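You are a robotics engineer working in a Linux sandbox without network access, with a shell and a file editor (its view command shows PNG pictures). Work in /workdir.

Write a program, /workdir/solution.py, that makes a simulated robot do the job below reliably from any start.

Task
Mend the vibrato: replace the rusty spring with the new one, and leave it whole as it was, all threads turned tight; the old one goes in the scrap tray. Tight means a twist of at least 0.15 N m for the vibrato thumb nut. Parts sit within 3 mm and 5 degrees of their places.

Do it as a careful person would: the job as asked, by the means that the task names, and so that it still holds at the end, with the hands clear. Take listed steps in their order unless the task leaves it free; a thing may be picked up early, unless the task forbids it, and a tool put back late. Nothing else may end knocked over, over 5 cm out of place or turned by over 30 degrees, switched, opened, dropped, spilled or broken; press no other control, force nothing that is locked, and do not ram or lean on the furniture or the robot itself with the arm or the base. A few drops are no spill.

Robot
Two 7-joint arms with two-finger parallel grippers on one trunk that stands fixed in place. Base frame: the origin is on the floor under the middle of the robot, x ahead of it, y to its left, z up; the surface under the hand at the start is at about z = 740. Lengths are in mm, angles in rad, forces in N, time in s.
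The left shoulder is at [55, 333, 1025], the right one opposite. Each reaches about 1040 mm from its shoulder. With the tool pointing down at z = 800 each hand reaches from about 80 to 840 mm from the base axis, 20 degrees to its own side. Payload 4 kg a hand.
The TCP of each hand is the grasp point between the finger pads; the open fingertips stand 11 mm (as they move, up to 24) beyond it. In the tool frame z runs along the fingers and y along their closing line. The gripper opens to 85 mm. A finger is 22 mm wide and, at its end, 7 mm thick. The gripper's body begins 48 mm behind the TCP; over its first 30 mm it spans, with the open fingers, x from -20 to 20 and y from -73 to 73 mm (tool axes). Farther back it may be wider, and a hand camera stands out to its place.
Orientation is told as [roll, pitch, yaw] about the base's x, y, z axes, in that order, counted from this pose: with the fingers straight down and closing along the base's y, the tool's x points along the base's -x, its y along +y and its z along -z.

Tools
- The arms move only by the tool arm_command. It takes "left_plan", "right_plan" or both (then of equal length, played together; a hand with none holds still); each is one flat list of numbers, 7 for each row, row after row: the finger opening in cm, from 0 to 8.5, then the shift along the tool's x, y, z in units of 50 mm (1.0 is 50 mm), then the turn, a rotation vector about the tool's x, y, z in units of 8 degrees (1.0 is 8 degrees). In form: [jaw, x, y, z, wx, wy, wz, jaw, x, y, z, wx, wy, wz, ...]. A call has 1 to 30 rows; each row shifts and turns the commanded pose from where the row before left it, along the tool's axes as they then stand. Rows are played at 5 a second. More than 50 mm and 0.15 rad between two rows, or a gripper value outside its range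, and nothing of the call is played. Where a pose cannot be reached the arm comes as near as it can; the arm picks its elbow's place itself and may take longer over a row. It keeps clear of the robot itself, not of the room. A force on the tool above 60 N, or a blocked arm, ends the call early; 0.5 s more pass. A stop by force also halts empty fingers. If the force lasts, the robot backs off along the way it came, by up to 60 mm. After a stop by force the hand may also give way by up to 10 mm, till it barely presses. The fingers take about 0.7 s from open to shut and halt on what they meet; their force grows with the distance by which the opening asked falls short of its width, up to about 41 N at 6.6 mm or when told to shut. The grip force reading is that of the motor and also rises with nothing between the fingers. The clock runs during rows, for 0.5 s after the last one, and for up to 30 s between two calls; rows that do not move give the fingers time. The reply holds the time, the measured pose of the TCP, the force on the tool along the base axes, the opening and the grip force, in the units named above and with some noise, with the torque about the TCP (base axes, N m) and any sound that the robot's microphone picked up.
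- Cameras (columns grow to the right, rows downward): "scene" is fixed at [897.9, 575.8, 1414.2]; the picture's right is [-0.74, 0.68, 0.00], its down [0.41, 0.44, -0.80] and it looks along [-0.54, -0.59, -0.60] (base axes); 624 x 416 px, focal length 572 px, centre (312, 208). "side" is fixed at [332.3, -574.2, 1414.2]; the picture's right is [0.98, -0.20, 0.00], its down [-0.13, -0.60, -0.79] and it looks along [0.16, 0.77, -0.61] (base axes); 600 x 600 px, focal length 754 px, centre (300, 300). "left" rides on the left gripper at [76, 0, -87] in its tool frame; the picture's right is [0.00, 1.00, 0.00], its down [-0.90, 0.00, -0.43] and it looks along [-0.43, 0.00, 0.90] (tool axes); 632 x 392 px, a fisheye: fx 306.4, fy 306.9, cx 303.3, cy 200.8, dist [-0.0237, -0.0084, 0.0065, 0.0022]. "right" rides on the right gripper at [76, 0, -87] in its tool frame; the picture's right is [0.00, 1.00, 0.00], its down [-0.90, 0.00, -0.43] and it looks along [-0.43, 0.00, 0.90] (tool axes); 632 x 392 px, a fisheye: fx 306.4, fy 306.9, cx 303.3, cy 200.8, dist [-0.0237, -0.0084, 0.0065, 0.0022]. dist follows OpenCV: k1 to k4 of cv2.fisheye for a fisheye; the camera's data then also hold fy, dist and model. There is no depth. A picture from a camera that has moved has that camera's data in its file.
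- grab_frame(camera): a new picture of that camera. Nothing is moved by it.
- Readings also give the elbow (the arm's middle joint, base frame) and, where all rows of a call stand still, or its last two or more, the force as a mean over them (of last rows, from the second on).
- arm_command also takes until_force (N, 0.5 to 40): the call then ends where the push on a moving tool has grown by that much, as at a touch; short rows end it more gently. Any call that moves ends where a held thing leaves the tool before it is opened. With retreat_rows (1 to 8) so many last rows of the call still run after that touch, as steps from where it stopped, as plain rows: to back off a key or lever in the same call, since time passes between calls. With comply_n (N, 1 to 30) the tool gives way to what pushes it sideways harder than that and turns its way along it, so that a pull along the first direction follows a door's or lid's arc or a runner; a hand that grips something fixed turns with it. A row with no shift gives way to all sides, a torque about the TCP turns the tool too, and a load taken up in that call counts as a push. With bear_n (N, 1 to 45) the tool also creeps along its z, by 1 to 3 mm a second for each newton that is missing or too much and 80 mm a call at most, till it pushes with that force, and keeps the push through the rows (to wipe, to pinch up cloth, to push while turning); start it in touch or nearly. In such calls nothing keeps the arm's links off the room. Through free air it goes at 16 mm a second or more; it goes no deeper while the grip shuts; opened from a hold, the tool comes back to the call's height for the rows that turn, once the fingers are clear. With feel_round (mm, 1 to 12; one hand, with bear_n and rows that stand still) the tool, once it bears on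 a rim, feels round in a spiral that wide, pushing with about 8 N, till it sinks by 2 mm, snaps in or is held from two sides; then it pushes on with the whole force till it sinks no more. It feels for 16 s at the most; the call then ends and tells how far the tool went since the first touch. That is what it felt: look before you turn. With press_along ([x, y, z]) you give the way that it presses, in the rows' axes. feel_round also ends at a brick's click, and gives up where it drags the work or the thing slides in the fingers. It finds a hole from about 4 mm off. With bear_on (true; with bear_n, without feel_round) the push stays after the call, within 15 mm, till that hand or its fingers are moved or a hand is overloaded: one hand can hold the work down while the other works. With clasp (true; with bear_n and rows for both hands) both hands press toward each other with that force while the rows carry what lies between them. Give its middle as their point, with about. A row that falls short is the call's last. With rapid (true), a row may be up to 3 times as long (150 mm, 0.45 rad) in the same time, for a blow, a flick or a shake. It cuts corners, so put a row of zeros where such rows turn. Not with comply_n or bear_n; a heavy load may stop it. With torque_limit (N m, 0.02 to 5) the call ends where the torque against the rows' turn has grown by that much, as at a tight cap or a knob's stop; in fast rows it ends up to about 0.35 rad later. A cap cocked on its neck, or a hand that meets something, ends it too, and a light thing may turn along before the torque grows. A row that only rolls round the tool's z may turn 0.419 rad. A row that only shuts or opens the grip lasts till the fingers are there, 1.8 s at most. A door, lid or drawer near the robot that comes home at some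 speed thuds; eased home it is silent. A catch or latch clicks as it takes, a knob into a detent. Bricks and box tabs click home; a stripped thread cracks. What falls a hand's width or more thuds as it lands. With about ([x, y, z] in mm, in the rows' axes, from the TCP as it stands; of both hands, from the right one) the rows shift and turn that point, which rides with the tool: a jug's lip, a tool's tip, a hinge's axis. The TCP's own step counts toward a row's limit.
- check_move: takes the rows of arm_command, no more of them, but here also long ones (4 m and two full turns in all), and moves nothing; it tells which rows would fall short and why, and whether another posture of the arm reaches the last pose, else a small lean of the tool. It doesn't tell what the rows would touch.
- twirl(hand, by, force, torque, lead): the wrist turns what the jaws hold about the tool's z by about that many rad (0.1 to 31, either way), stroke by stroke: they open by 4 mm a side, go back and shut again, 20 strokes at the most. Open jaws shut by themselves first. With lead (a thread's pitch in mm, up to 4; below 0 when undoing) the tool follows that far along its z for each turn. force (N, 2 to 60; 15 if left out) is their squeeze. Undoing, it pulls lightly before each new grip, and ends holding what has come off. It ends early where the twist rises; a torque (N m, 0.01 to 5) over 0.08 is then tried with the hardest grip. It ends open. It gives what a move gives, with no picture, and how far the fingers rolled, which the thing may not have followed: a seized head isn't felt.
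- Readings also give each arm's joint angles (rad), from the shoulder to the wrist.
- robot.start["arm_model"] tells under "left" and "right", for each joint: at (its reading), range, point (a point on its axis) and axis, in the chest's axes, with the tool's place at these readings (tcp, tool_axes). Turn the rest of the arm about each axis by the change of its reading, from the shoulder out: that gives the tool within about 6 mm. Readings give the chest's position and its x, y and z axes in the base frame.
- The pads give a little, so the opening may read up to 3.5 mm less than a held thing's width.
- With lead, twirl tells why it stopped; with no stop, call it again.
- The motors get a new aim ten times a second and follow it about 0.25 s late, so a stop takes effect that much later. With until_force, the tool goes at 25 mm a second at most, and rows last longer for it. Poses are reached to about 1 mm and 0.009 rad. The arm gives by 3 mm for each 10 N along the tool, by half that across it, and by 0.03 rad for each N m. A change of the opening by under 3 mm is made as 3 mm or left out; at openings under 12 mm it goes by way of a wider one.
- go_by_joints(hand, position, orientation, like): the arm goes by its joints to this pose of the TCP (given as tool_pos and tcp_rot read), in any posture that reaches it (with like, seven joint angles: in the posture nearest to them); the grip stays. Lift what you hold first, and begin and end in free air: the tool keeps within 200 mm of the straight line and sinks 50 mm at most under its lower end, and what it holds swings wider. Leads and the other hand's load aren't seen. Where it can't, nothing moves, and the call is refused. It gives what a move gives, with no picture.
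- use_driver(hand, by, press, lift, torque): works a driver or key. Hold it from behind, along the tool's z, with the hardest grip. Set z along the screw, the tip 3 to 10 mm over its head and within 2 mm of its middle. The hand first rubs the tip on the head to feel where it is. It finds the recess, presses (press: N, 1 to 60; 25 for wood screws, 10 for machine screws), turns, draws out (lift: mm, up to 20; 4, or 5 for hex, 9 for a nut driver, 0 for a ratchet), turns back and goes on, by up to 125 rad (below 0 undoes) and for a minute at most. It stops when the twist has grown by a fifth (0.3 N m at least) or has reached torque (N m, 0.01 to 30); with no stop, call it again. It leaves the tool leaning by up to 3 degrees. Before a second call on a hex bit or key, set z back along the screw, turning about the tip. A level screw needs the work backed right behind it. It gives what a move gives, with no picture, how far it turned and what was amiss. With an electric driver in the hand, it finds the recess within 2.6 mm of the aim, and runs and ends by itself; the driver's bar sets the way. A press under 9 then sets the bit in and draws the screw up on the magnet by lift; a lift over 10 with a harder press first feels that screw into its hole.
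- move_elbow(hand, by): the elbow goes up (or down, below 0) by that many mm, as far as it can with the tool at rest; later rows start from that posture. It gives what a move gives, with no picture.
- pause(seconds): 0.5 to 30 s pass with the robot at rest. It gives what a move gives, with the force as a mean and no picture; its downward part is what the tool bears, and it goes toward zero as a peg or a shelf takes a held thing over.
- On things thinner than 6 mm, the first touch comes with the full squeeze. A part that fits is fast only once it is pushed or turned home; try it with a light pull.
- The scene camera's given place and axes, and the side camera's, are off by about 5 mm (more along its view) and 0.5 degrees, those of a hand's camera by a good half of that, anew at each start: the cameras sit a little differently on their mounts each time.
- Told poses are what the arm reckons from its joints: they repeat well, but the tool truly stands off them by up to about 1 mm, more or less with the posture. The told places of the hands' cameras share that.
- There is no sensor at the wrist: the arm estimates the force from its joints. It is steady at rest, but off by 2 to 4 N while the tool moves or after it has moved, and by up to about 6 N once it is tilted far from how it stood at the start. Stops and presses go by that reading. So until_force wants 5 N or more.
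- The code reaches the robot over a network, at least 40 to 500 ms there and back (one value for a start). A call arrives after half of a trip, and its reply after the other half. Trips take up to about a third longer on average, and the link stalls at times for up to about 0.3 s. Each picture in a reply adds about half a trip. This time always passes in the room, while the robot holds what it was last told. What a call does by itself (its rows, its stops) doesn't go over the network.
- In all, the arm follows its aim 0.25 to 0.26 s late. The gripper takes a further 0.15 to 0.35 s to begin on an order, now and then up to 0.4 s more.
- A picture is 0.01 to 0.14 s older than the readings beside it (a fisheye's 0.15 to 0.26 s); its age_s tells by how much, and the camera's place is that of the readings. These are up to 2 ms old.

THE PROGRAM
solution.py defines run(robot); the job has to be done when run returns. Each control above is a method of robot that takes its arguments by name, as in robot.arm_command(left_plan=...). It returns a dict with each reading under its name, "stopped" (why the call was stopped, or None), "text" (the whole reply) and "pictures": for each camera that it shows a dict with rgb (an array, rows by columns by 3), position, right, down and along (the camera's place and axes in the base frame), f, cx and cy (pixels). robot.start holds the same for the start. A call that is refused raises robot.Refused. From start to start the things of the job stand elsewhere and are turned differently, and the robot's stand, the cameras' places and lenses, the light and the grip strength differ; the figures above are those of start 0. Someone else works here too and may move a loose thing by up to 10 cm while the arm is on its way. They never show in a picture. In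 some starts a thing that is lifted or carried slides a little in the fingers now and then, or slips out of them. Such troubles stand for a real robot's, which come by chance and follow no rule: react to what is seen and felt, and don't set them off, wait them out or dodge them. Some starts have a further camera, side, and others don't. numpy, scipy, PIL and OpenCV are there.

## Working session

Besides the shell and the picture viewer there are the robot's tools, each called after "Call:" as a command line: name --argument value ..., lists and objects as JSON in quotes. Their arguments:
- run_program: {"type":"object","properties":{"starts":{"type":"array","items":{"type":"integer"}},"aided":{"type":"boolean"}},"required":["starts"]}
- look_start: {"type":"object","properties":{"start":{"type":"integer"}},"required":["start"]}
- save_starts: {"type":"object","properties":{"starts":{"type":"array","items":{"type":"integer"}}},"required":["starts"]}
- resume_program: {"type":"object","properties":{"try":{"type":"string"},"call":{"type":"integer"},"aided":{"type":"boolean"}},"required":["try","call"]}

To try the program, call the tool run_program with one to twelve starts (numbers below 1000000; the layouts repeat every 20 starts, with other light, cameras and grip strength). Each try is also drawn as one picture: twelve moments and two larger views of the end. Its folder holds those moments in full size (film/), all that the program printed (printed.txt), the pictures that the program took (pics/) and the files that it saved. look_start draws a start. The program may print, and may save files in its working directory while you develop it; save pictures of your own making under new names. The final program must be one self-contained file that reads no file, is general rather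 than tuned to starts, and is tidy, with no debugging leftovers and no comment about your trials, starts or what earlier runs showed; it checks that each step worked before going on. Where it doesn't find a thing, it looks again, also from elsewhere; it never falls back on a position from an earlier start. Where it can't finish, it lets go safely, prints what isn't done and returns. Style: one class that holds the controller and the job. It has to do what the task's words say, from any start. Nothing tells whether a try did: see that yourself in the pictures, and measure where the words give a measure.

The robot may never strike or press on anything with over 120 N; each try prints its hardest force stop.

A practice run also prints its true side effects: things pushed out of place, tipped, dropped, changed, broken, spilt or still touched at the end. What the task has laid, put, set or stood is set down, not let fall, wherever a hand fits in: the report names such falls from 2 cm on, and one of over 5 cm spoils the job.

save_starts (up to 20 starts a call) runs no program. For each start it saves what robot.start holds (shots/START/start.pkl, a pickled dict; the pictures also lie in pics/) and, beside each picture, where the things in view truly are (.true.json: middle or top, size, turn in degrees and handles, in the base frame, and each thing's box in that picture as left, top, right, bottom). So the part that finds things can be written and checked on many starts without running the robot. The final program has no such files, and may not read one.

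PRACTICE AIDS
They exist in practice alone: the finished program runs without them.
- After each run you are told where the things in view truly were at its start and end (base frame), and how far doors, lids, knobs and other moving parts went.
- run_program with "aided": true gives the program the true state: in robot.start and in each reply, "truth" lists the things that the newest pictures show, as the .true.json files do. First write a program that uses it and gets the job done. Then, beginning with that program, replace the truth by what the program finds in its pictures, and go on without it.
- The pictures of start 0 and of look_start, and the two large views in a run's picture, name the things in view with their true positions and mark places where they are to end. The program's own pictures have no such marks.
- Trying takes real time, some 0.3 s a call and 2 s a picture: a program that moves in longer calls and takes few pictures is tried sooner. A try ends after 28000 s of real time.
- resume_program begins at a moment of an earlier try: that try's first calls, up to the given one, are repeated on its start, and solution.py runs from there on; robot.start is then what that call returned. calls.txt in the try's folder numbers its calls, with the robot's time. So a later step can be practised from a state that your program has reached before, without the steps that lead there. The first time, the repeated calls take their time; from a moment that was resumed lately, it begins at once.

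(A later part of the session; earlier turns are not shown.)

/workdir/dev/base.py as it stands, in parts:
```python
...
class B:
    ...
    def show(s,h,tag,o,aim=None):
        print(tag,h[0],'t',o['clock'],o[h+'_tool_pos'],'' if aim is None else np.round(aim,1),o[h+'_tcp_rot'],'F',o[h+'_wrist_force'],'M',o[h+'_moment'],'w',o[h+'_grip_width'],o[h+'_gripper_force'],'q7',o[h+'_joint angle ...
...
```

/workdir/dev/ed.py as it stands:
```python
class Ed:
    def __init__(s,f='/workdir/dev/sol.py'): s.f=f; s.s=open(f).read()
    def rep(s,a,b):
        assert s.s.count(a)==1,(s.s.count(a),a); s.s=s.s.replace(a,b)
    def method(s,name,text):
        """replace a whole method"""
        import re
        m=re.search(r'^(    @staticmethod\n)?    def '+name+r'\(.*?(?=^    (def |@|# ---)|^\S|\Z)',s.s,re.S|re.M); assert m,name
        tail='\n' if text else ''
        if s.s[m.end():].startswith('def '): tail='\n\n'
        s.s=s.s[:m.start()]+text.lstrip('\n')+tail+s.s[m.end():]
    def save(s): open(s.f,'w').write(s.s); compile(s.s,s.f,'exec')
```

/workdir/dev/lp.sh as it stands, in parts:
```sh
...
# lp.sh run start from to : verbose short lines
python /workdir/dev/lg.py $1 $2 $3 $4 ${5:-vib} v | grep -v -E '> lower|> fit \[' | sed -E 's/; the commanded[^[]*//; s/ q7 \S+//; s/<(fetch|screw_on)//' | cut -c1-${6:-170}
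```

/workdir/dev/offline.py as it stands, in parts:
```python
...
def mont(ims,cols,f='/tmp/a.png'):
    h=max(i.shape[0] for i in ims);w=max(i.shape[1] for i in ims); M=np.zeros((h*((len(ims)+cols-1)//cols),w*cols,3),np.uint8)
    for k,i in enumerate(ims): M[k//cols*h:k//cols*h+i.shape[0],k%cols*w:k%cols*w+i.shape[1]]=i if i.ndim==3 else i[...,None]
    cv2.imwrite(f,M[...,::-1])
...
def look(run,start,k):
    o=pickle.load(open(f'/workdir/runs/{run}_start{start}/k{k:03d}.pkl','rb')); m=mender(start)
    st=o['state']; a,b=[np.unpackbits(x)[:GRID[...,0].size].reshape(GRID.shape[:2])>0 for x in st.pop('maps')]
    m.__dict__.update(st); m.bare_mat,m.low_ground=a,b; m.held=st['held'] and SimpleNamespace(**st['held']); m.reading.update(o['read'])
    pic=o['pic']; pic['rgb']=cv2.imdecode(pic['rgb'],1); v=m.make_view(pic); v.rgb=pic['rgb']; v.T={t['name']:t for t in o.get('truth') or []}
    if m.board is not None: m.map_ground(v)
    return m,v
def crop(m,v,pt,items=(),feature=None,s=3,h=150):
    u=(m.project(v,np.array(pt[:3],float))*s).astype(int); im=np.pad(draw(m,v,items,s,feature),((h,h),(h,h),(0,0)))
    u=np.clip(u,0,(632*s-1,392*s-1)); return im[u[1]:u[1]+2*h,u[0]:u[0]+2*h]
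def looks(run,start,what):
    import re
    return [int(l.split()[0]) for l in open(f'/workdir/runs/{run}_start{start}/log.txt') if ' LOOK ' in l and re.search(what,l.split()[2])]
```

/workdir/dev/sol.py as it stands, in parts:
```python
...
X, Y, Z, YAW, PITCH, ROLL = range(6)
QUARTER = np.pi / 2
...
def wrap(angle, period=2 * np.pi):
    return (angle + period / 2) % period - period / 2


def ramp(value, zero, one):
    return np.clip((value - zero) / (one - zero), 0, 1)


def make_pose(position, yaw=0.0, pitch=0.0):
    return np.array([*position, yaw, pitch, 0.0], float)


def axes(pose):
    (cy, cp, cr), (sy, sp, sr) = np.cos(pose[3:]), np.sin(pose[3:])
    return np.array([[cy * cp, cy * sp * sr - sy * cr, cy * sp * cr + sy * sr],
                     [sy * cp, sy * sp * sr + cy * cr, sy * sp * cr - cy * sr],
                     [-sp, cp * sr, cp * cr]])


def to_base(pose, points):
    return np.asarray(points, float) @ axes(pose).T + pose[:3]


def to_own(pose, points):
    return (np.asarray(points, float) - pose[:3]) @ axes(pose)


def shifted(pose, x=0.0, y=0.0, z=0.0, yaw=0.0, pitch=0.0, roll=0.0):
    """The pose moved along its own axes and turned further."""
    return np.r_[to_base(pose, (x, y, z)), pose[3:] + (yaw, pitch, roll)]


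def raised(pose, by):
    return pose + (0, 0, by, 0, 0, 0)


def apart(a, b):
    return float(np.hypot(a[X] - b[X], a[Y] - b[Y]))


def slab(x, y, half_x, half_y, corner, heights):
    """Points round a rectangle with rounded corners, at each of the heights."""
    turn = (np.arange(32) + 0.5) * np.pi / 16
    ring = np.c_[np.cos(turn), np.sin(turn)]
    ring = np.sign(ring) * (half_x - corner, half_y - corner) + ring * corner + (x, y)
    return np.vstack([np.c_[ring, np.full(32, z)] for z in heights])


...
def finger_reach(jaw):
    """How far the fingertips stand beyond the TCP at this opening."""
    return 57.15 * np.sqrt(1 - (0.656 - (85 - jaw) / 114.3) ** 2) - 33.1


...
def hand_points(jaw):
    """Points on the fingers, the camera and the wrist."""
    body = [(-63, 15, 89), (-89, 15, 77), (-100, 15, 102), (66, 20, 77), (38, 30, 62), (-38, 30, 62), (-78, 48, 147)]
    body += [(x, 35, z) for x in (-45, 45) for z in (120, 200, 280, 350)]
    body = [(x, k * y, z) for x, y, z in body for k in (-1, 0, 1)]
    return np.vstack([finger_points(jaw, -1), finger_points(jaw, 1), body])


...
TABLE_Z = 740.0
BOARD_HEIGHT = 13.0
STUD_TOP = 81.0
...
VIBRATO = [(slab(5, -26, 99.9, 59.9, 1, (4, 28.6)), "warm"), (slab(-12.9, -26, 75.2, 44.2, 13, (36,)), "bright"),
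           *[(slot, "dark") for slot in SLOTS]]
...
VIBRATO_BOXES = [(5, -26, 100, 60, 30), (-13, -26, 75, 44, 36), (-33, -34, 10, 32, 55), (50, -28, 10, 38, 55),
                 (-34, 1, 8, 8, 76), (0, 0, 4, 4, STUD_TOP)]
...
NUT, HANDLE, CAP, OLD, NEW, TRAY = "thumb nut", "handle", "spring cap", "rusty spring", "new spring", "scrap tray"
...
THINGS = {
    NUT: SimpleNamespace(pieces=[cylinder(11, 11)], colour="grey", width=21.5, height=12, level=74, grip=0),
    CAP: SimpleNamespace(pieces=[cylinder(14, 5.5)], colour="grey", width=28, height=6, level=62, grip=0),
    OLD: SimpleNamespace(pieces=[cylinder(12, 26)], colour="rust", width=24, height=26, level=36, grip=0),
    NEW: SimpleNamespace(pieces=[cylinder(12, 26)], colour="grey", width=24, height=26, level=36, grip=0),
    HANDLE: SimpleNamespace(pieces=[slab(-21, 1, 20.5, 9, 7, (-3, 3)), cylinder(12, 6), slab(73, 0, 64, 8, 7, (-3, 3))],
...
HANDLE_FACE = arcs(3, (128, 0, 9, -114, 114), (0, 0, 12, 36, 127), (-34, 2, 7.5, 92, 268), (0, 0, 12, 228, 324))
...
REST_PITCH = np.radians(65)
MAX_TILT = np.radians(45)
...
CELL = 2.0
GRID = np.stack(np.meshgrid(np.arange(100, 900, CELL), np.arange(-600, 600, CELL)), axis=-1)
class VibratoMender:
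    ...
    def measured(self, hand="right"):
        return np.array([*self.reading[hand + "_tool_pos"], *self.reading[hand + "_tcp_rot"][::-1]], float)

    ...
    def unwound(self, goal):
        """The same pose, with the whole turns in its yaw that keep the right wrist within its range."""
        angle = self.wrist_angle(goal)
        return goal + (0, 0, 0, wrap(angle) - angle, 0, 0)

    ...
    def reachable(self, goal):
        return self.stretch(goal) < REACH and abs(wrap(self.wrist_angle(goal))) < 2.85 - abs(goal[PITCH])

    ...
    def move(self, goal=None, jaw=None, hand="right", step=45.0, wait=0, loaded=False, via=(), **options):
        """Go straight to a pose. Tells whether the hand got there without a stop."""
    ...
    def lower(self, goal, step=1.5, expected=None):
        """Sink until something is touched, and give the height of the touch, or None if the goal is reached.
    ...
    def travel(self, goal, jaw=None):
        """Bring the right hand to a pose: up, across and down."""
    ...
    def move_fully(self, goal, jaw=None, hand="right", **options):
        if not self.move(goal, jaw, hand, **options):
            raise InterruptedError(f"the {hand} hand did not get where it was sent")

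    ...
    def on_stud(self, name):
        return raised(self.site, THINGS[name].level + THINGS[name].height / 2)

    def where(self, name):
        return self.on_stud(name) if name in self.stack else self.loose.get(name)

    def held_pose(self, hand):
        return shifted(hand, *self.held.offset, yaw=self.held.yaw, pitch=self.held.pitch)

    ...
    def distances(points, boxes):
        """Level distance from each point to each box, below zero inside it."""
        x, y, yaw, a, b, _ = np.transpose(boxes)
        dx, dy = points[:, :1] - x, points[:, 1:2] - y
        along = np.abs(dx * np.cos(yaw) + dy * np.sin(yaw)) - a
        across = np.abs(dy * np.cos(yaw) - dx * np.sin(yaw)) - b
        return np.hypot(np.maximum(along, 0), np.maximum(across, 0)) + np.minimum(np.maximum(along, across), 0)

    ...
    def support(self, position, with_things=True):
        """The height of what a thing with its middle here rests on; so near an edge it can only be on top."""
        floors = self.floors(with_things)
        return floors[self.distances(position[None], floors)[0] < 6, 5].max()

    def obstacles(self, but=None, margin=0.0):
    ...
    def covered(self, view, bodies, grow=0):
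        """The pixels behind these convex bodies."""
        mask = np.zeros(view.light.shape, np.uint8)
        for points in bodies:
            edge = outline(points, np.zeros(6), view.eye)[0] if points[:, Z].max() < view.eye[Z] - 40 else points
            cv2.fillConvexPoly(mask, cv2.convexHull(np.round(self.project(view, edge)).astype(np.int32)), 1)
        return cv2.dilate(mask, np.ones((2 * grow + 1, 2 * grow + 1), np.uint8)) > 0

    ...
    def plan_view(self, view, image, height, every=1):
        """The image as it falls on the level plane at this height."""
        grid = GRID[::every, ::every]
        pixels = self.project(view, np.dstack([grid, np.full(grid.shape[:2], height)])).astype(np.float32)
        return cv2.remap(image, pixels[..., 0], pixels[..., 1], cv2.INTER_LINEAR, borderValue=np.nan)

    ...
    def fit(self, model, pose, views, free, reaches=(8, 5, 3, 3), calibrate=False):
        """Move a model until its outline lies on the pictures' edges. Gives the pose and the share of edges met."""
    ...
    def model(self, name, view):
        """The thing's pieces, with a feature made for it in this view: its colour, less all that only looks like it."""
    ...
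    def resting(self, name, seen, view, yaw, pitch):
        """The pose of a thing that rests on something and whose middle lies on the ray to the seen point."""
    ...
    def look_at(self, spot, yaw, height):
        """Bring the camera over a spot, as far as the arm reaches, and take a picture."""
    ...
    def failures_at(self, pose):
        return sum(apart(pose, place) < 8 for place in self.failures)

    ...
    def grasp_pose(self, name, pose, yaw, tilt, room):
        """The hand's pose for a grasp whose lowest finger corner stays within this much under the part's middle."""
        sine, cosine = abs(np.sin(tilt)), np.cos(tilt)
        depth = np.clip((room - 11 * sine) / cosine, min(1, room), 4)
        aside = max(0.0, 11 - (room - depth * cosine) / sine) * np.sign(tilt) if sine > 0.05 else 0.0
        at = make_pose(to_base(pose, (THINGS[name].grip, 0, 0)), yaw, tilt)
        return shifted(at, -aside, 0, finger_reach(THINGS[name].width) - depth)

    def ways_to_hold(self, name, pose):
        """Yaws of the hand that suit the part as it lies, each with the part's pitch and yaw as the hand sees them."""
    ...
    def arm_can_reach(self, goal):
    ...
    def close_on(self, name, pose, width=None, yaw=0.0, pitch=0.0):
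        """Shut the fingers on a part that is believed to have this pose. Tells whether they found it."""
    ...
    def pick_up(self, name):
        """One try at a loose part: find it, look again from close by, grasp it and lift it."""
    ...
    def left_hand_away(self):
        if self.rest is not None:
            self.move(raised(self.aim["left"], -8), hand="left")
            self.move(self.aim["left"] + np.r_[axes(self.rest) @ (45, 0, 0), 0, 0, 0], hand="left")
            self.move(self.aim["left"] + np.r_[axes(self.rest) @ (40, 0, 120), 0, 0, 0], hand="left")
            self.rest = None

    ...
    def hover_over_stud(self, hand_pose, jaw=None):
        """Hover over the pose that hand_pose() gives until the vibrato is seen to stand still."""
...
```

View /workdir/runs/016_start58/film.png

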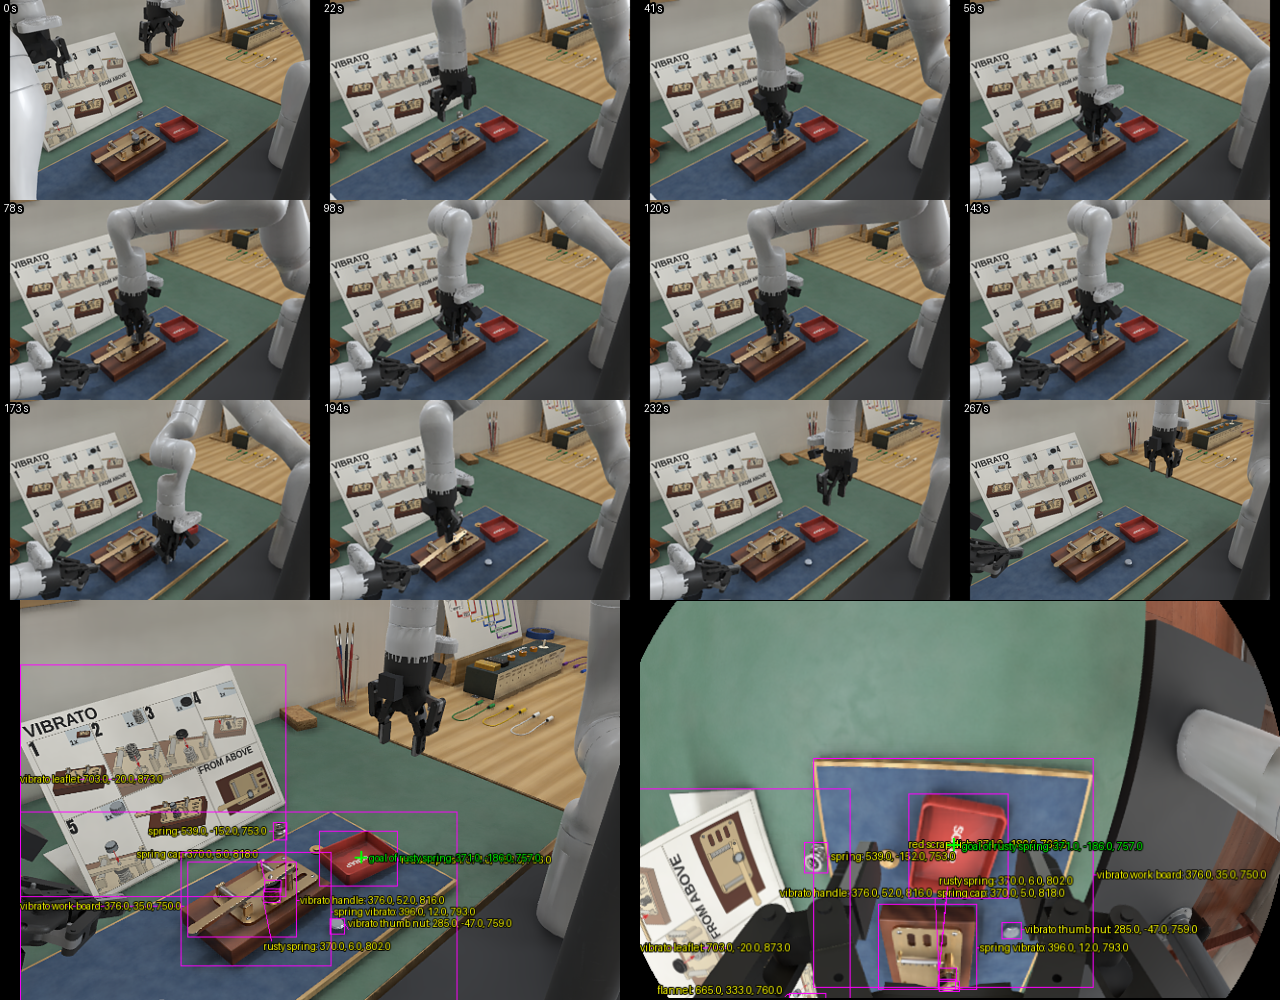

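```bash
cd /workdir/dev; cat > slips.py <<'E'
import glob,re,sys
TN={'thumb nut':'nut','spring cap':'cap','handle':'handle','new spring':'new','rusty spring':'old'}
for r in sys.argv[1:]:
  for f in sorted(glob.glob(f'/workdir/runs/{r}_start*/log.txt')):
    ls=open(f).read().split('\n')
    for i,l in enumerate(ls):
        g=re.search(r'!! Int.* the (.*) slipped out',l)
        if not g: continue
        p=TN[g[1]]; inj=any('INJECTED' in x for x in ls[i-4:i])
        calls=[x for x in ls[:i] if re.match(r'\d+ t',x)][-3:-1]
        after=next((re.search(p+r'\[[^]]*\] y\S+ t\d+',x)[0] for x in ls[i:] if ' LOOK ' in x and p+'[' in x),'?')
        vib=re.findall(r'vib\[(\d+), (-?\d+)','\n'.join(ls[:i]))[-1]
        print(f.split('/')[-2],'INJ' if inj else '   ',p,'S',int(vib[0])-26,int(vib[1])-5,'|',' -> '.join(re.search(r'\[(\S+ \S+ \S+)',c)[1] for c in calls),calls[-1].split()[2][:32],'|',after)
E
python3 slips.py 012 013 014 016; cat > t24.py <<'E'
from offline import *
import sys
ims=[]
for a in sys.argv[2:]:
    run,start,k,p=a.split(':'); name={'nut':NUT,'cap':CAP,'new':NEW,'old':OLD,'handle':HANDLE}[p]
    m,v=look(run,int(start),int(k)); t=v.T[TN[name]]; m.model(name,v); s=int(sys.argv[1]); print(a,t['centre'],t['yaw'],t['tilt'])
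    ims+=[crop(m,v,t['centre'],[],None,s,200),crop(m,v,t['centre'],[],name,s,200)]
mont(ims,4)
E
for s in 53 61 62; do grep -A12 'slipped out' ../runs/016_start$s/log.txt | grep LOOK | cut -c1-6 | tr '\n' ' '; echo; done; grep LOOK ../runs/016_start53/log.txt | grep 'cap.473' | cut -c1-4 | tr '\n' ' '
```

```text
012_start12     handle S 419 6 | 417.4 41.1 889.6 -> 307.2 87.6 889.6 travel<set_down<park | handle[301, 104, 756] y-89 t0
014_start42     nut S 520 155 | 521.2 155.0 866.5 -> 436.0 95.3 867.1 travel<set_down<park | nut[455, 138, 759] y163 t180
014_start43     handle S 370 103 | 276.7 167.6 886.5 -> 276.4 167.4 879.9 travel<set_down<park | handle[276, 178, 756] y-87 t0
014_start47     new S 421 56 | 530.0 -174.7 798.0 -> 530.1 -174.8 874.3 travel<hover_over_stud<put_on | new[530, -174, 766] y-165 t0
014_start54     cap S 469 6 | 466.3 8.1 865.4 -> 483.2 -136.2 864.4 travel<set_down<park | cap[487, -142, 756] y-132 t0
014_start58     nut S 370 5 | 369.6 5.9 865.0 -> 283.6 -48.9 865.1 travel<set_down<park | nut[294, -39, 763] y-179 t90
014_start59     new S 522 106 | 663.9 18.5 797.7 -> 663.6 17.7 872.3 travel<hover_over_stud<put_on | new[663, 18, 766] y-134 t0
016_start53 INJ cap S 421 -42 | 422.1 -41.6 865.0 -> 484.9 -264.3 861.8 travel<set_down<park | cap[473, -262, 766] y-82 t90
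016_start60 INJ nut S 419 156 | 331.1 96.6 790.2 -> 331.1 96.8 865.5 travel<hover_over_stud<start_nut | nut[332, 97, 759] y157 t0
016_start61 INJ handle S 369 5 | 490.9 39.6 882.4 -> 368.0 40.3 883.8 travel<hover_over_stud<put_on | handle[449, 54, 786] y-88 t0
016_start62 INJ nut S 520 155 | 520.9 153.4 865.8 -> 434.9 95.5 866.6 travel<set_down<park | nut[475, 136, 763] y93 t90
016_start63 INJ new S 369 106 | 484.7 -82.8 819.6 -> 484.6 -82.6 876.9 travel<hover_over_stud<put_on | new[486, -97, 766] y12 t180
016_start63 INJ new S 369 106 | 486.7 -96.4 798.1 -> 485.6 -96.1 872.2 travel<hover_over_stud<put_on | new[485, -97, 766] y23 t180
104 LO 106 LO 108 LO 110 LO 
180 LO 183 LO 185 LO 
93 LOO 96 LOO 98 LOO 100 LO 
104  106  108  110  112  114  116  118  120  122  124  126  128  130  133  136  138  141  
```

```bash
cd /workdir/dev; export OMP_NUM_THREADS=1; python3 t24.py 2 016:53:104:cap 016:53:106:cap 016:61:180:handle 016:61:183:handle 016:62:93:nut 016:58:103:handle; sed -n 119,178p ../runs/016_start62/log.txt | grep -v '> lower' | sed -E 's/; the commanded[^[]*//; s/(new|cap|handle|old|vib|tray)\[[^]]*\] y-?[0-9]+ t[0-9]+ ?//g' | grep -E 'LOOK|>|!!' | cut -c1-170
```

```text
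016:53:104:cap [473.0, -262.0, 766.0] -82.0 90
016:53:106:cap [473.0, -262.0, 766.0] -82.0 90
016:61:180:handle [449.0, 54.0, 786.0] -88.0 0
016:61:183:handle [449.0, 54.0, 786.0] -88.0 0
016:62:93:nut [475.0, 136.0, 763.0] 93.0 90
016:58:103:handle [376.0, 52.0, 816.0] -97.0 14
!! InterruptedError bring the thumb nut slipped out of the fingers
93 LOOK look<look_at<find nut[475, 136, 763] y93 t90 
   > detect thumb nut [476.9 134.3 763.8 | 179.1 90.0 0.0] 0.58
96 LOOK look<look_at<find nut[475, 136, 763] y93 t90 
   > detect thumb nut 
98 LOOK look<look_at<find nut[475, 136, 763] y93 t90 
   > detect thumb nut 
100 LOOK look<look_at<find nut[475, 136, 763] y93 t90 
   > detect thumb nut [764.1 235.4 746.1 | 0.0 0.0 0.0] 0.65
101 LOOK look<look_at<find nut[475, 136, 763] y93 t90 
   > detect thumb nut 
103 LOOK look<look_at<find nut[475, 136, 763] y93 t90 
   > detect thumb nut [479.3 136.4 759.1 | 0.0 0.0 0.0] 0.73
105 LOOK look<look_at<find nut[475, 136, 763] y93 t90 
   > detect thumb nut 
107 LOOK look<look_at<find nut[475, 136, 763] y93 t90 
   > detect thumb nut 
109 LOOK look<look_at<find nut[475, 136, 763] y93 t90 
   > detect thumb nut [486.5 122.9 793.8 | 179.5 90.0 0.0] 0.65
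111 LOOK look<look_at<find nut[475, 136, 763] y93 t90 
   > detect thumb nut 
113 LOOK look<look_at<find nut[475, 136, 763] y93 t90 
   > detect thumb nut 
115 LOOK look<look_at<find nut[475, 136, 763] y93 t90 
   > detect thumb nut 
117 LOOK look<look_at<find nut[475, 136, 763] y93 t90 
   > detect thumb nut [477.1 131.9 763.8 | 188.2 90.0 0.0] 0.81
119 LOOK look<look_at<find nut[475, 136, 763] y93 t90 
   > detect thumb nut [485.0 134.6 793.8 | 1.9 90.0 0.0] 0.71 [324.2 101.6 746.1 | 0.0 0.0 0.0] 0.59
   > plan_grasp [470.2 134.1 808.6 | 181.9 45.0 0.0] cost 7.4 jaw 36 yaw 0.00 pitch 0.79
122 LOOK look<pick_up<fetch nut[475, 136, 763] y93 t90 
   > fit_resting thumb nut [485.0 134.6 793.8 | 1.9 90.0 0.0] -> [485.0 134.6 793.8 | 1.9 90.0 0.0] 0.00
!! InterruptedError bring the thumb nut is not where it was a moment ago
124 LOOK look<look_at<find nut[475, 136, 763] y93 t90 
   > detect thumb nut [334.8 100.9 750.8 | 180.4 90.0 0.0] 0.74 [485.4 135.3 793.8 | 2.4 90.0 0.0] 0.69 [592.5 -6.2 759.1 | 0.0 0.0 0.0] 0.51
126 LOOK look<look_at<find nut[475, 136, 763] y93 t90 
   > detect thumb nut [494.1 103.5 799.8 | -6.7 90.0 0.0] 0.62 [476.1 134.9 763.1 | 0.0 0.0 0.0] 0.50
128 LOOK look<look_at<find nut[475, 136, 763] y93 t90 
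   > detect thumb nut [514.5 172.8 799.8 | 162.9 90.0 0.0] 0.94
!! RuntimeError plan_grasp there is no room to grasp the thumb nut
```

View /tmp/a.png

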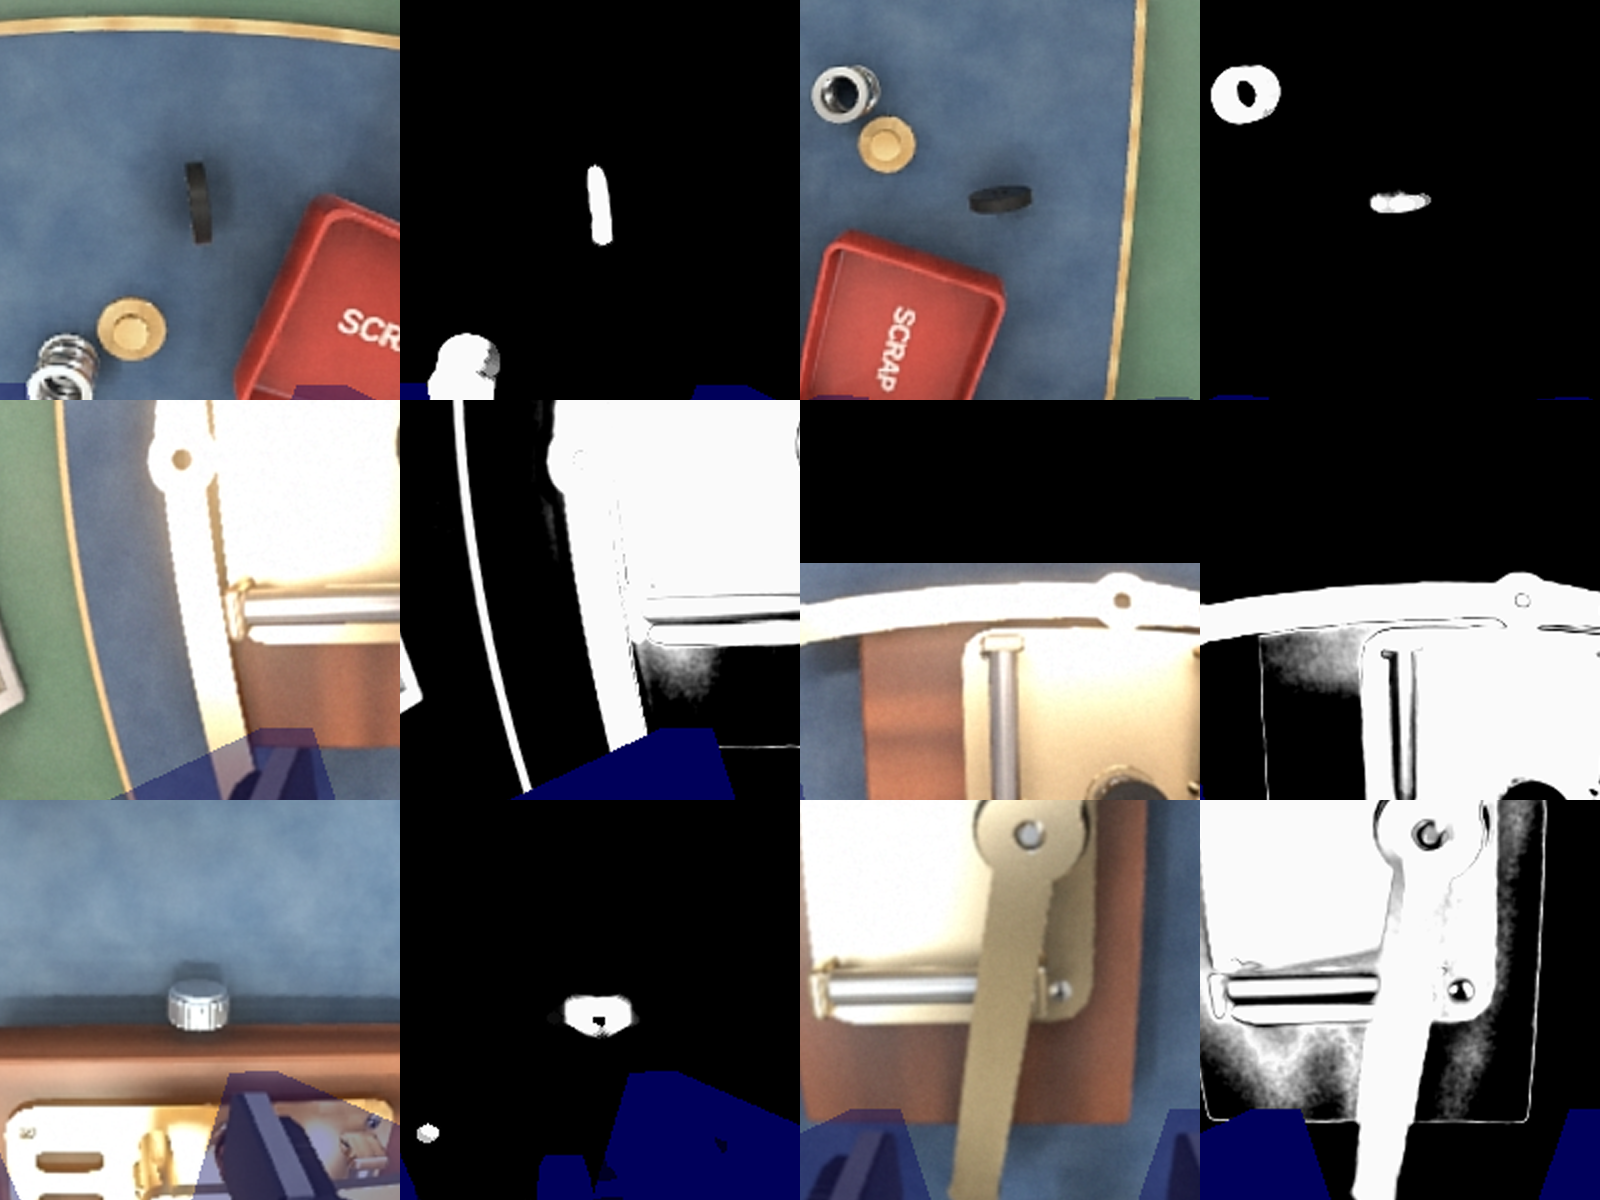

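```bash
cd /workdir/dev; export OMP_NUM_THREADS=1; python3 - <<'E'
from ed import Ed
e=Ed()
# ---- shared template search
e.method('spot_vibrato','''
    def match(self, views, level, layers, boxes, pattern, allowed=True):
        """The level pose at which a pattern is best met, and how well.

        Each layer is a feature and its height. From the distances to the boxes, the pattern tells for each
        layer where the feature should be high and where low.
        """
        images = [sum(np.nan_to_num(self.plan_view(view, view.features[feature], level + height, 2) / 50 - 1)
                      for view in views) / len(views) for feature, height in layers]
        span = np.arange(-45, 46) * 2 * CELL
        around = np.stack(np.meshgrid(span, span), axis=-1).reshape(-1, 2)
        matches = []
        for yaw in np.radians(np.arange(0, 360, 3)):
            masks = pattern(*self.distances(around, self.boxes(make_pose((0, 0, 0), yaw), boxes)).T)
            kernels = [(high / high.sum() - low / low.sum()).reshape(len(span), -1) for high, low in masks]
            score = allowed * sum(cv2.filter2D(image, -1, kernel.astype(np.float32), borderType=cv2.BORDER_CONSTANT)
                                  for image, kernel in zip(images, kernels)).ravel()
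            matches.append((make_pose((*GRID[::2, ::2].reshape(-1, 2)[score.argmax()], level), yaw), score.max()))
        return max(matches, key=lambda match: match[1])

    def spot_vibrato(self, views):
        """Rough pose: a block on the mat, with the bright plate toward one end. None if there is none."""
        def pattern(block, plate):
            return ((block > 0) & (block < 24), (block < 0) & (block > -24)), (plate < 0, (plate > 0) & (block < 0))

        level = TABLE_Z + BOARD_HEIGHT if self.site is None else self.site[Z]
        pose, score = self.match(views, level, [("mat", 30), ("brass", 36)], VIBRATO_BOXES[:2], pattern)
        return pose if score > 0.9 else None
''')
e.method('model','''
    def model(self, name, view):
        """The thing's shape, with a feature made for it in this view: its colour, less what only looks like it."""
        image = view.features[THINGS[name].colour].copy()
        fixed = [to_base(self.site, slab(x, y, a - 3, b, 1, (top - 14, top))) for x, y, a, b, top in VIBRATO_BOXES[2:]]
        fixed += [to_base(self.on_stud(other), piece) for other in self.stack if other != HANDLE
                  for piece in THINGS[other].pieces]
        if name == HANDLE:
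            image[self.covered(view, fixed + [to_base(self.site, slab(-12.9, -26, 76, 45, 13, (30, 36)))], 2)] = np.nan
        elif THINGS[name].colour == "grey":
            brass = [to_base(self.site, VIBRATO[0][0])]
            if self.where(HANDLE) is not None:
                brass += [to_base(self.where(HANDLE), piece) for piece in THINGS[HANDLE].pieces]
            image[self.covered(view, brass, grow=3) & (view.light > 1.75 * view.mat_light)] = 0
            image[self.covered(view, fixed, grow=1)] = np.nan
        disc = cv2.getStructuringElement(cv2.MORPH_ELLIPSE, (7, 7))
        cleaned = np.nan_to_num(image)
        if name != HANDLE:
            cleaned = cv2.morphologyEx(cv2.morphologyEx(cleaned, cv2.MORPH_CLOSE, disc), cv2.MORPH_OPEN, disc)
        view.features[name] = np.where(np.isnan(image), np.nan, cleaned)
        return [(HANDLE_FACE if name == HANDLE else THINGS[name].pieces[0], name)]
''')
e.rep("if not 0.3 * area < cv2","if not 0.2 * area < cv2")
e.rep('''                starts = [self.resting(name, seen, view, 0, 0)]
                if name != CAP:
                    starts += [self.resting(name, seen, view, k * np.pi / 6, QUARTER) for k in range(6)]
''','''                starts = [self.resting(name, seen, view, 0, 0)]
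                starts += [self.resting(name, seen, view, k * np.pi / 6, QUARTER) for k in range(6)]
''')
e.method('fit_resting','''
    def fit_resting(self, name, model, pose, view, reaches=(8, 5, 3, 3), free=(X, Y)):
        """Fit a thing that keeps its height and its lean."""
        (points, feature), = model
        lying = abs(np.sin(pose[PITCH])) > 0.9
        lean = 0.0 if name == HANDLE else pose[PITCH]
        # Polished flanks mirror the ground and do not show.
        points = to_base(make_pose((0, 0, 0), 0, lean), points * ((0.73, 0.73, 1) if name == NEW and lying else 1))
        if name == NUT and lying:
            points = slab(0, 0, 5.4, 10, 3, (6.0,))
        elif name in (NUT, CAP) and not lying:
            points[:, Z] = np.maximum(points[:, Z], points[:, Z].max() - 2)
        if Y in free and (name in (HANDLE, TRAY) or lying):
            free += (YAW,)
        level, share = self.fit([(points, feature)], shifted(pose, pitch=-lean), [view], free, reaches)
        bodies = [to_base(level, piece) for piece in (THINGS[name].pieces if name == HANDLE else [points])]
        inside, rim, around = (self.covered(view, bodies, grow) & np.isfinite(view.features[name]) for grow in (0, 3, 6))
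        inside, around = (view.features[name][mask].sum() / (mask.sum() + 10) for mask in (inside, around & ~rim))
        contrast = inside - 1.5 * around if name in (NUT, CAP) else inside
        return shifted(level, pitch=lean), share * ramp(contrast, 40, 70)

    def handle_on_vibrato(self):
        """Find a handle that lies or leans on the vibrato by what sticks out beyond the plate. None if there is none."""
        def pattern(bar):
            return [(bar < 0, (bar > 3) & (bar < 13))]

        views = [self.look_at(shifted(self.site, x, y), self.site[YAW] + turn, 190)
                 for x, y, turn in ((0, 30, -QUARTER), (-60, -26, 0), (0, -80, QUARTER))]
        model = [self.model(HANDLE, view) for view in views][0]
        near = self.distances(GRID[::2, ::2].reshape(-1, 2), self.boxes(self.site, VIBRATO_BOXES[:1]))[:, 0] < 60
        fits = []
        for height in (5, 20, 35, 50, 65):
            rough, _ = self.match(views, self.site[Z] + height, [(HANDLE, 3)], [(0, 0, 89, 8, 0)], pattern, near)
            for turn, pitch in product((0, np.pi), (-0.22, 0, 0.22)):
                start = shifted(shifted(rough, yaw=turn, pitch=pitch), -48)
                pose, share = self.fit(model, start, views, (X, Y, Z, YAW, PITCH), (14, 10, 6, 4, 3))
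                sight = np.mean([np.isfinite(view.features[HANDLE][self.covered(view, [to_base(pose, HANDLE_FACE)])]).mean()
                                 for view in views])
                fits.append((pose, share * (0.5 + 0.5 * sight) - 0.1 * self.failures_at(pose), share))
        pose, _, share = max(fits, key=lambda fit: fit[1])
        return pose if share > 0.5 else None
''')
e.rep('''    def look_at(self, spot, yaw, height):
        """Bring the camera over a spot, as far as the arm reaches, and take a picture."""
        for turn, back in product((0, QUARTER, -QUARTER, np.pi), (0, 30, 60, 100, 150)):
            hand = shifted(make_pose((*spot[:2], self.site[Z] + height), yaw + turn), 30)
''','''    def look_at(self, spot, yaw, height, beyond=30):
        """Bring the camera over a spot, and so the hand beyond it, as far as the arm reaches, and take a picture."""
        for back, turn in product((0, 30, 60, 100, 150), (0, QUARTER, -QUARTER, np.pi)):
            hand = shifted(make_pose((*spot[:2], self.site[Z] + height), yaw + turn), beyond)
''')
e.rep('''        for spot, yaw, height in lookouts:
            for closer in range(3):
                view = self.look_at(spot, yaw, height)
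''','''        for count, (spot, yaw, height) in enumerate(lookouts):
            if name == HANDLE and count == 1:
                pose = self.handle_on_vibrato()
                if pose is not None:
                    self.loose[name] = pose
                    return pose
            for closer in range(3):
                view = self.look_at(spot, yaw, height, 60 if height == close and name not in (HANDLE, TRAY) else 30)
''')
e.rep("if closer > 0 or height == close and apart(middle, spot) < 40:","if closer > 0 or height == close and apart(middle, spot) < 25:")
# ---- grasping
e.rep('''return [(pose[YAW], pose[PITCH], 0.0), (pose[YAW] + np.pi, -pose[PITCH], np.pi)]''','''return [(pose[YAW] + turn, pose[PITCH], turn) for turn in (0.0, np.pi)]''')
e.method('plan_grasp','''
    def plan_grasp(self, name, pose):
        """The grasp with room for the fingers that leaves the part most nearly upright in the hand."""
        thing, boxes = THINGS[name], self.obstacles(but=name)
        middle, upright = to_base(pose, (thing.grip, 0, 0)), abs(np.sin(pose[PITCH])) < 0.5
        half = thing.height / 2 if upright and name != HANDLE else thing.width / 2
        room = min(middle[Z] - self.support(middle), half) - 1
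        room = max(room, 2.0)
        depths = {room, 2.0} if name == HANDLE else {room, 1.0, min(room, 3 - thing.height / 4)}
        plans = []
        for yaw, pitch, turn in self.ways_to_hold(name, pose):
            width = thing.height if abs(np.sin(turn)) > 0.5 else thing.width
            tilts = {0.0} if turn else {0.0, np.clip(pitch, -0.4, MAX_TILT), 0.4}
            asides = (0, 15, 30, -12) if name == HANDLE else (0, 4, -4)
            for tilt, depth, spare, aside in product(tilts, depths, (14, 8), asides):
                hand = shifted(self.grasp_pose(name, pose, yaw, tilt, depth), aside)
                if not self.reachable(hand) or not (upright or depth > 0):
                    continue
                gap = min(self.gap(to_base(raised(hand, lift), hand_points(width + spare)), boxes) for lift in (0, 20))
                lean = 0.0 if name == OLD and not tilt else abs(wrap(pitch - tilt)) + abs(turn)
                cost = (12 * lean + 4 * (lean > 0.05) - min(gap, 6) + (room - depth) / 4 + (14 - spare) / 3
                        + 6 * bool(aside) + 0.6 * abs(self.unwound(hand)[YAW] - self.aim["right"][YAW]))
                if gap > 1:
                    plans.append(SimpleNamespace(cost=cost, hand=hand, jaw=width + spare, width=width,
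                                                 yaw=turn, pitch=wrap(pitch - tilt)))
        for plan in sorted(plans, key=lambda plan: plan.cost)[:12]:
            if plan.hand[PITCH] == 0 or self.arm_can_reach(plan.hand):
                return plan
        self.failures.append(pose)
        raise InterruptedError(f"there is no room to grasp the {name}")
'''.replace('''        room = min(middle[Z] - self.support(middle), half) - 1
        room = max(room, 2.0)
''','''        room = max(min(middle[Z] - self.support(middle), half) - 1, 2.0)
'''))
e.rep('''        self.move_fully(raised(self.aim["right"], 12), step=6)

''','''        self.move_fully(raised(self.aim["right"], 12), step=6)
        return near

''')
e.rep('''        """One try at a loose part: find it, look again from close by, grasp it and lift it."""''','''        """One try at a loose part: find it, look again from close by, grasp it and lift it. Gives its old pose."""''')
e.rep('''            self.pick_up(name)
            if name == OLD or (abs(self.held.pitch) < 0.12 and not self.held.yaw):
''','''            on_the_ground = self.pick_up(name)[Z] < self.site[Z] + THINGS[name].width
            if name == OLD or (on_the_ground and abs(self.held.pitch) < 0.12 and not self.held.yaw):
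''')
e.rep("if touch is None or touch > hand[Z] + 9:","if touch is None or touch > hand[Z] + (16 if self.held.name == HANDLE else 9):")
e.rep("        self.travel(raised(hand, 12))\n        hand = self.unwound(hand)","        self.travel(raised(hand, 20 if self.held.name == HANDLE else 12))\n        hand = self.unwound(hand)")
# ---- slips over the stud
e.method('check_still_held','''
    def check_still_held(self):
        """Notice a part that has slipped out. Over the stud it has most likely fallen onto it."""
        if self.held and self.reading["right_grip_width"] < self.held.width - 3.5:
            name, pose = self.held.name, self.held_pose(self.measured())
            self.held = self.nut_axis = None
            if name not in self.stack and apart(pose, self.site) < 5:
                self.stack.append(name)
                self.nut_rise = STUD_TOP - THINGS[NUT].level
            elif name not in self.stack:
                self.loose[name] = pose
            self.reading.update(self.robot.pause(seconds=1.5))
            raise InterruptedError(f"the {name} slipped out of the fingers")
''')
e.method('lift_off_stud','''
    def lift_off_stud(self, hand):
        self.move_fully(raised(hand, STUD_TOP + 7 - THINGS[self.held.name].level), step=4)
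''')
e.method('take_off','''
    def take_off(self, name):
        """Lift the topmost part off the stud. The handle may have sagged onto the roller."""
        for sag in (0.0, SAG) if name == HANDLE else (0.0,):
            hand = self.hover_over_stud(lambda: self.hand_for(name, sag=sag), THINGS[name].width + 14)
            touch = self.lower(hand, step=4, expected=hand[Z] + 0.5)
            if (touch is None or touch < hand[Z] + 3) and self.close_on(name, self.on_stud(name)):
                self.stack.remove(name)
                return self.lift_off_stud(hand)
        self.not_on_stud(name)

    def not_on_stud(self, name):
        self.move(raised(self.aim["right"], 50))
        self.loose[name] = self.on_stud(name)
        self.stack.remove(name)
        raise InterruptedError(f"the {name} is not on the stud")
''')
e.rep('''            self.move(raised(hand, 50))
            self.loose[NUT] = self.on_stud(NUT)
            self.stack.remove(NUT)
            raise InterruptedError("the nut is not on the stud")
''','''            self.not_on_stud(NUT)
''')
e.method('hand_for','''
    def hand_for(self, name, yaw=None, sag=0.0):
        """The hand's pose when it grasps a part on the stud."""
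        thing, part = THINGS[name], shifted(self.on_stud(name), pitch=sag)
        hand = shifted(part, thing.grip, 0, finger_reach(thing.width) - min(thing.height / 2 - 1, 4))
        hand[YAW] = hand[YAW] if yaw is None else yaw
        return self.unwound(hand)
''')
e.rep("STROKE = 3 * QUARTER\n","SAG = np.radians(14)\nSTROKE = 3 * QUARTER\n")
e.method('set_rest','''
    def set_rest(self):
        """Bring the shut left fingers just under the tail of the handle; while they bear it, they slide along."""
        rest = shifted(shifted(self.site, 137, 0, THINGS[HANDLE].level - 1.5, pitch=REST_PITCH), 11, 0, 10)
        rest[YAW] = self.aim["left"][YAW] + wrap(rest[YAW] - self.aim["left"][YAW])
        if self.stack[-1:] != [HANDLE]:
            self.left_hand_away()
            for back, up in ((70, 110), (40, -10), (0, -10)):
                self.move_fully(rest + np.r_[axes(self.site) @ (back, 0, up), 0, 0, 0], 0, hand="left")
        self.rest = self.site.copy()
        self.move(rest, hand="left", step=2.5, wait=1)
''')
e.save()
E
cat > t25.py <<'E'
from offline import *
import sys,time
def test(run,start,ks,ims):
    mv=[look(run,start,k) for k in ks]; m=mv[0][0]; vs=[v for _,v in mv]
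    for v in vs: v.mount=m.mount
    it=iter(vs); m.look_at=lambda *a:next(it); m.failures=[]
    t=next(v.T[TN[HANDLE]] for v in vs if TN[HANDLE] in v.T); t0=time.time(); p=m.handle_on_vibrato()
    print(run,start,ks,'true',t['centre'],t['yaw'],t['tilt'],'found',None if p is None else (shifted(p,48)[:3],np.degrees(p[3:5])-(180,0)),'%.1fs'%(time.time()-t0))
    for v in vs: ims.append(crop(m,v,t['centre'],[] if p is None else [([HANDLE_FACE],p)],HANDLE if v is vs[1] else None,2,200))
    return m,p
if __name__=='__main__':
    ims=[]
    for a in sys.argv[1:]:
        run,start,*ks=a.split(':'); test(run,int(start),list(map(int,ks)),ims)
    mont(ims,3)
E
for s in 58 61; do python3 - <<E
from offline import *
for k in looks('016',$s,'find')[-18:]:
    m,v=look('016',$s,k); print(k,np.round(to_own(m.site,v.eye)),round(np.degrees(wrap(m.measured()[3]-m.site[3]))),end=' | ')
print()
E
done
```

```text
103 [-10.   1. 212.] 0 | 105 [ 36. -46. 277.] 90 | 107 [ 37.  47. 277.] -90 | 110 [-195.   59.  287.] 0 | 112 [-194. -141.  287.] 0 | 114 [ -14. -140.  288.] 0 | 116 [ 15.  90. 287.] 0 | 118 [-375.   -1.  287.] 0 | 120 [-148.   14.  287.] 90 | 122 [-148. -186.  287.] 90 | 124 [  32. -185.  287.] 90 | 126 [ 61.  44. 287.] 90 | 128 [-329.  -47.  287.] 90 | 130 [-148.  107.  287.] -90 | 132 [-147.  -93.  287.] -90 | 134 [ 33. -92. 287.] -90 | 136 [ 61. 138. 286.] -90 | 139 [-375.   -2.  287.] 0 | 
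183 [ 36. -45. 277.] 90 | 185 [ 36.  47. 277.] -90 | 188 [-196.   61.  286.] 0 | 190 [-196. -139.  287.] 0 | 192 [ -15. -138.  287.] 0 | 194 [ 15.  91. 287.] 0 | 196 [-375.    1.  287.] 0 | 198 [-148.   15.  287.] 90 | 200 [-149. -186.  287.] 90 | 202 [  32. -186.  287.] 90 | 204 [ 61.  45. 287.] 90 | 206 [ -2.  81. 212.] 180 | 208 [-329.  -45.  287.] 90 | 210 [-149.  108.  287.] -90 | 212 [-149.  -92.  287.] -90 | 214 [ 31. -92. 287.] -90 | 216 [ 61. 138. 287.] -90 | 219 [-375.    1.  287.] 0 | 
```

```bash
cd /workdir/dev; export OMP_NUM_THREADS=1; python3 t25.py 016:58:107:103:105 016:61:185:194:214 016:61:185:192:183
```

```text
016 58 [107, 103, 105] true [376.0, 52.0, 816.0] -97.0 14 found (array([447.27,  24.64, 775.97]), array([-87.36,  -0.82])) 2.6s
016 61 [185, 194, 214] true [449.0, 54.0, 786.0] -88.0 0 found (array([447.93,  54.58, 786.9 ]), array([-88.22,   0.06])) 2.7s
016 61 [185, 192, 183] true [449.0, 54.0, 786.0] -88.0 0 found (array([448.96,  55.18, 784.45]), array([-87.91,  -0.49])) 2.5s
```

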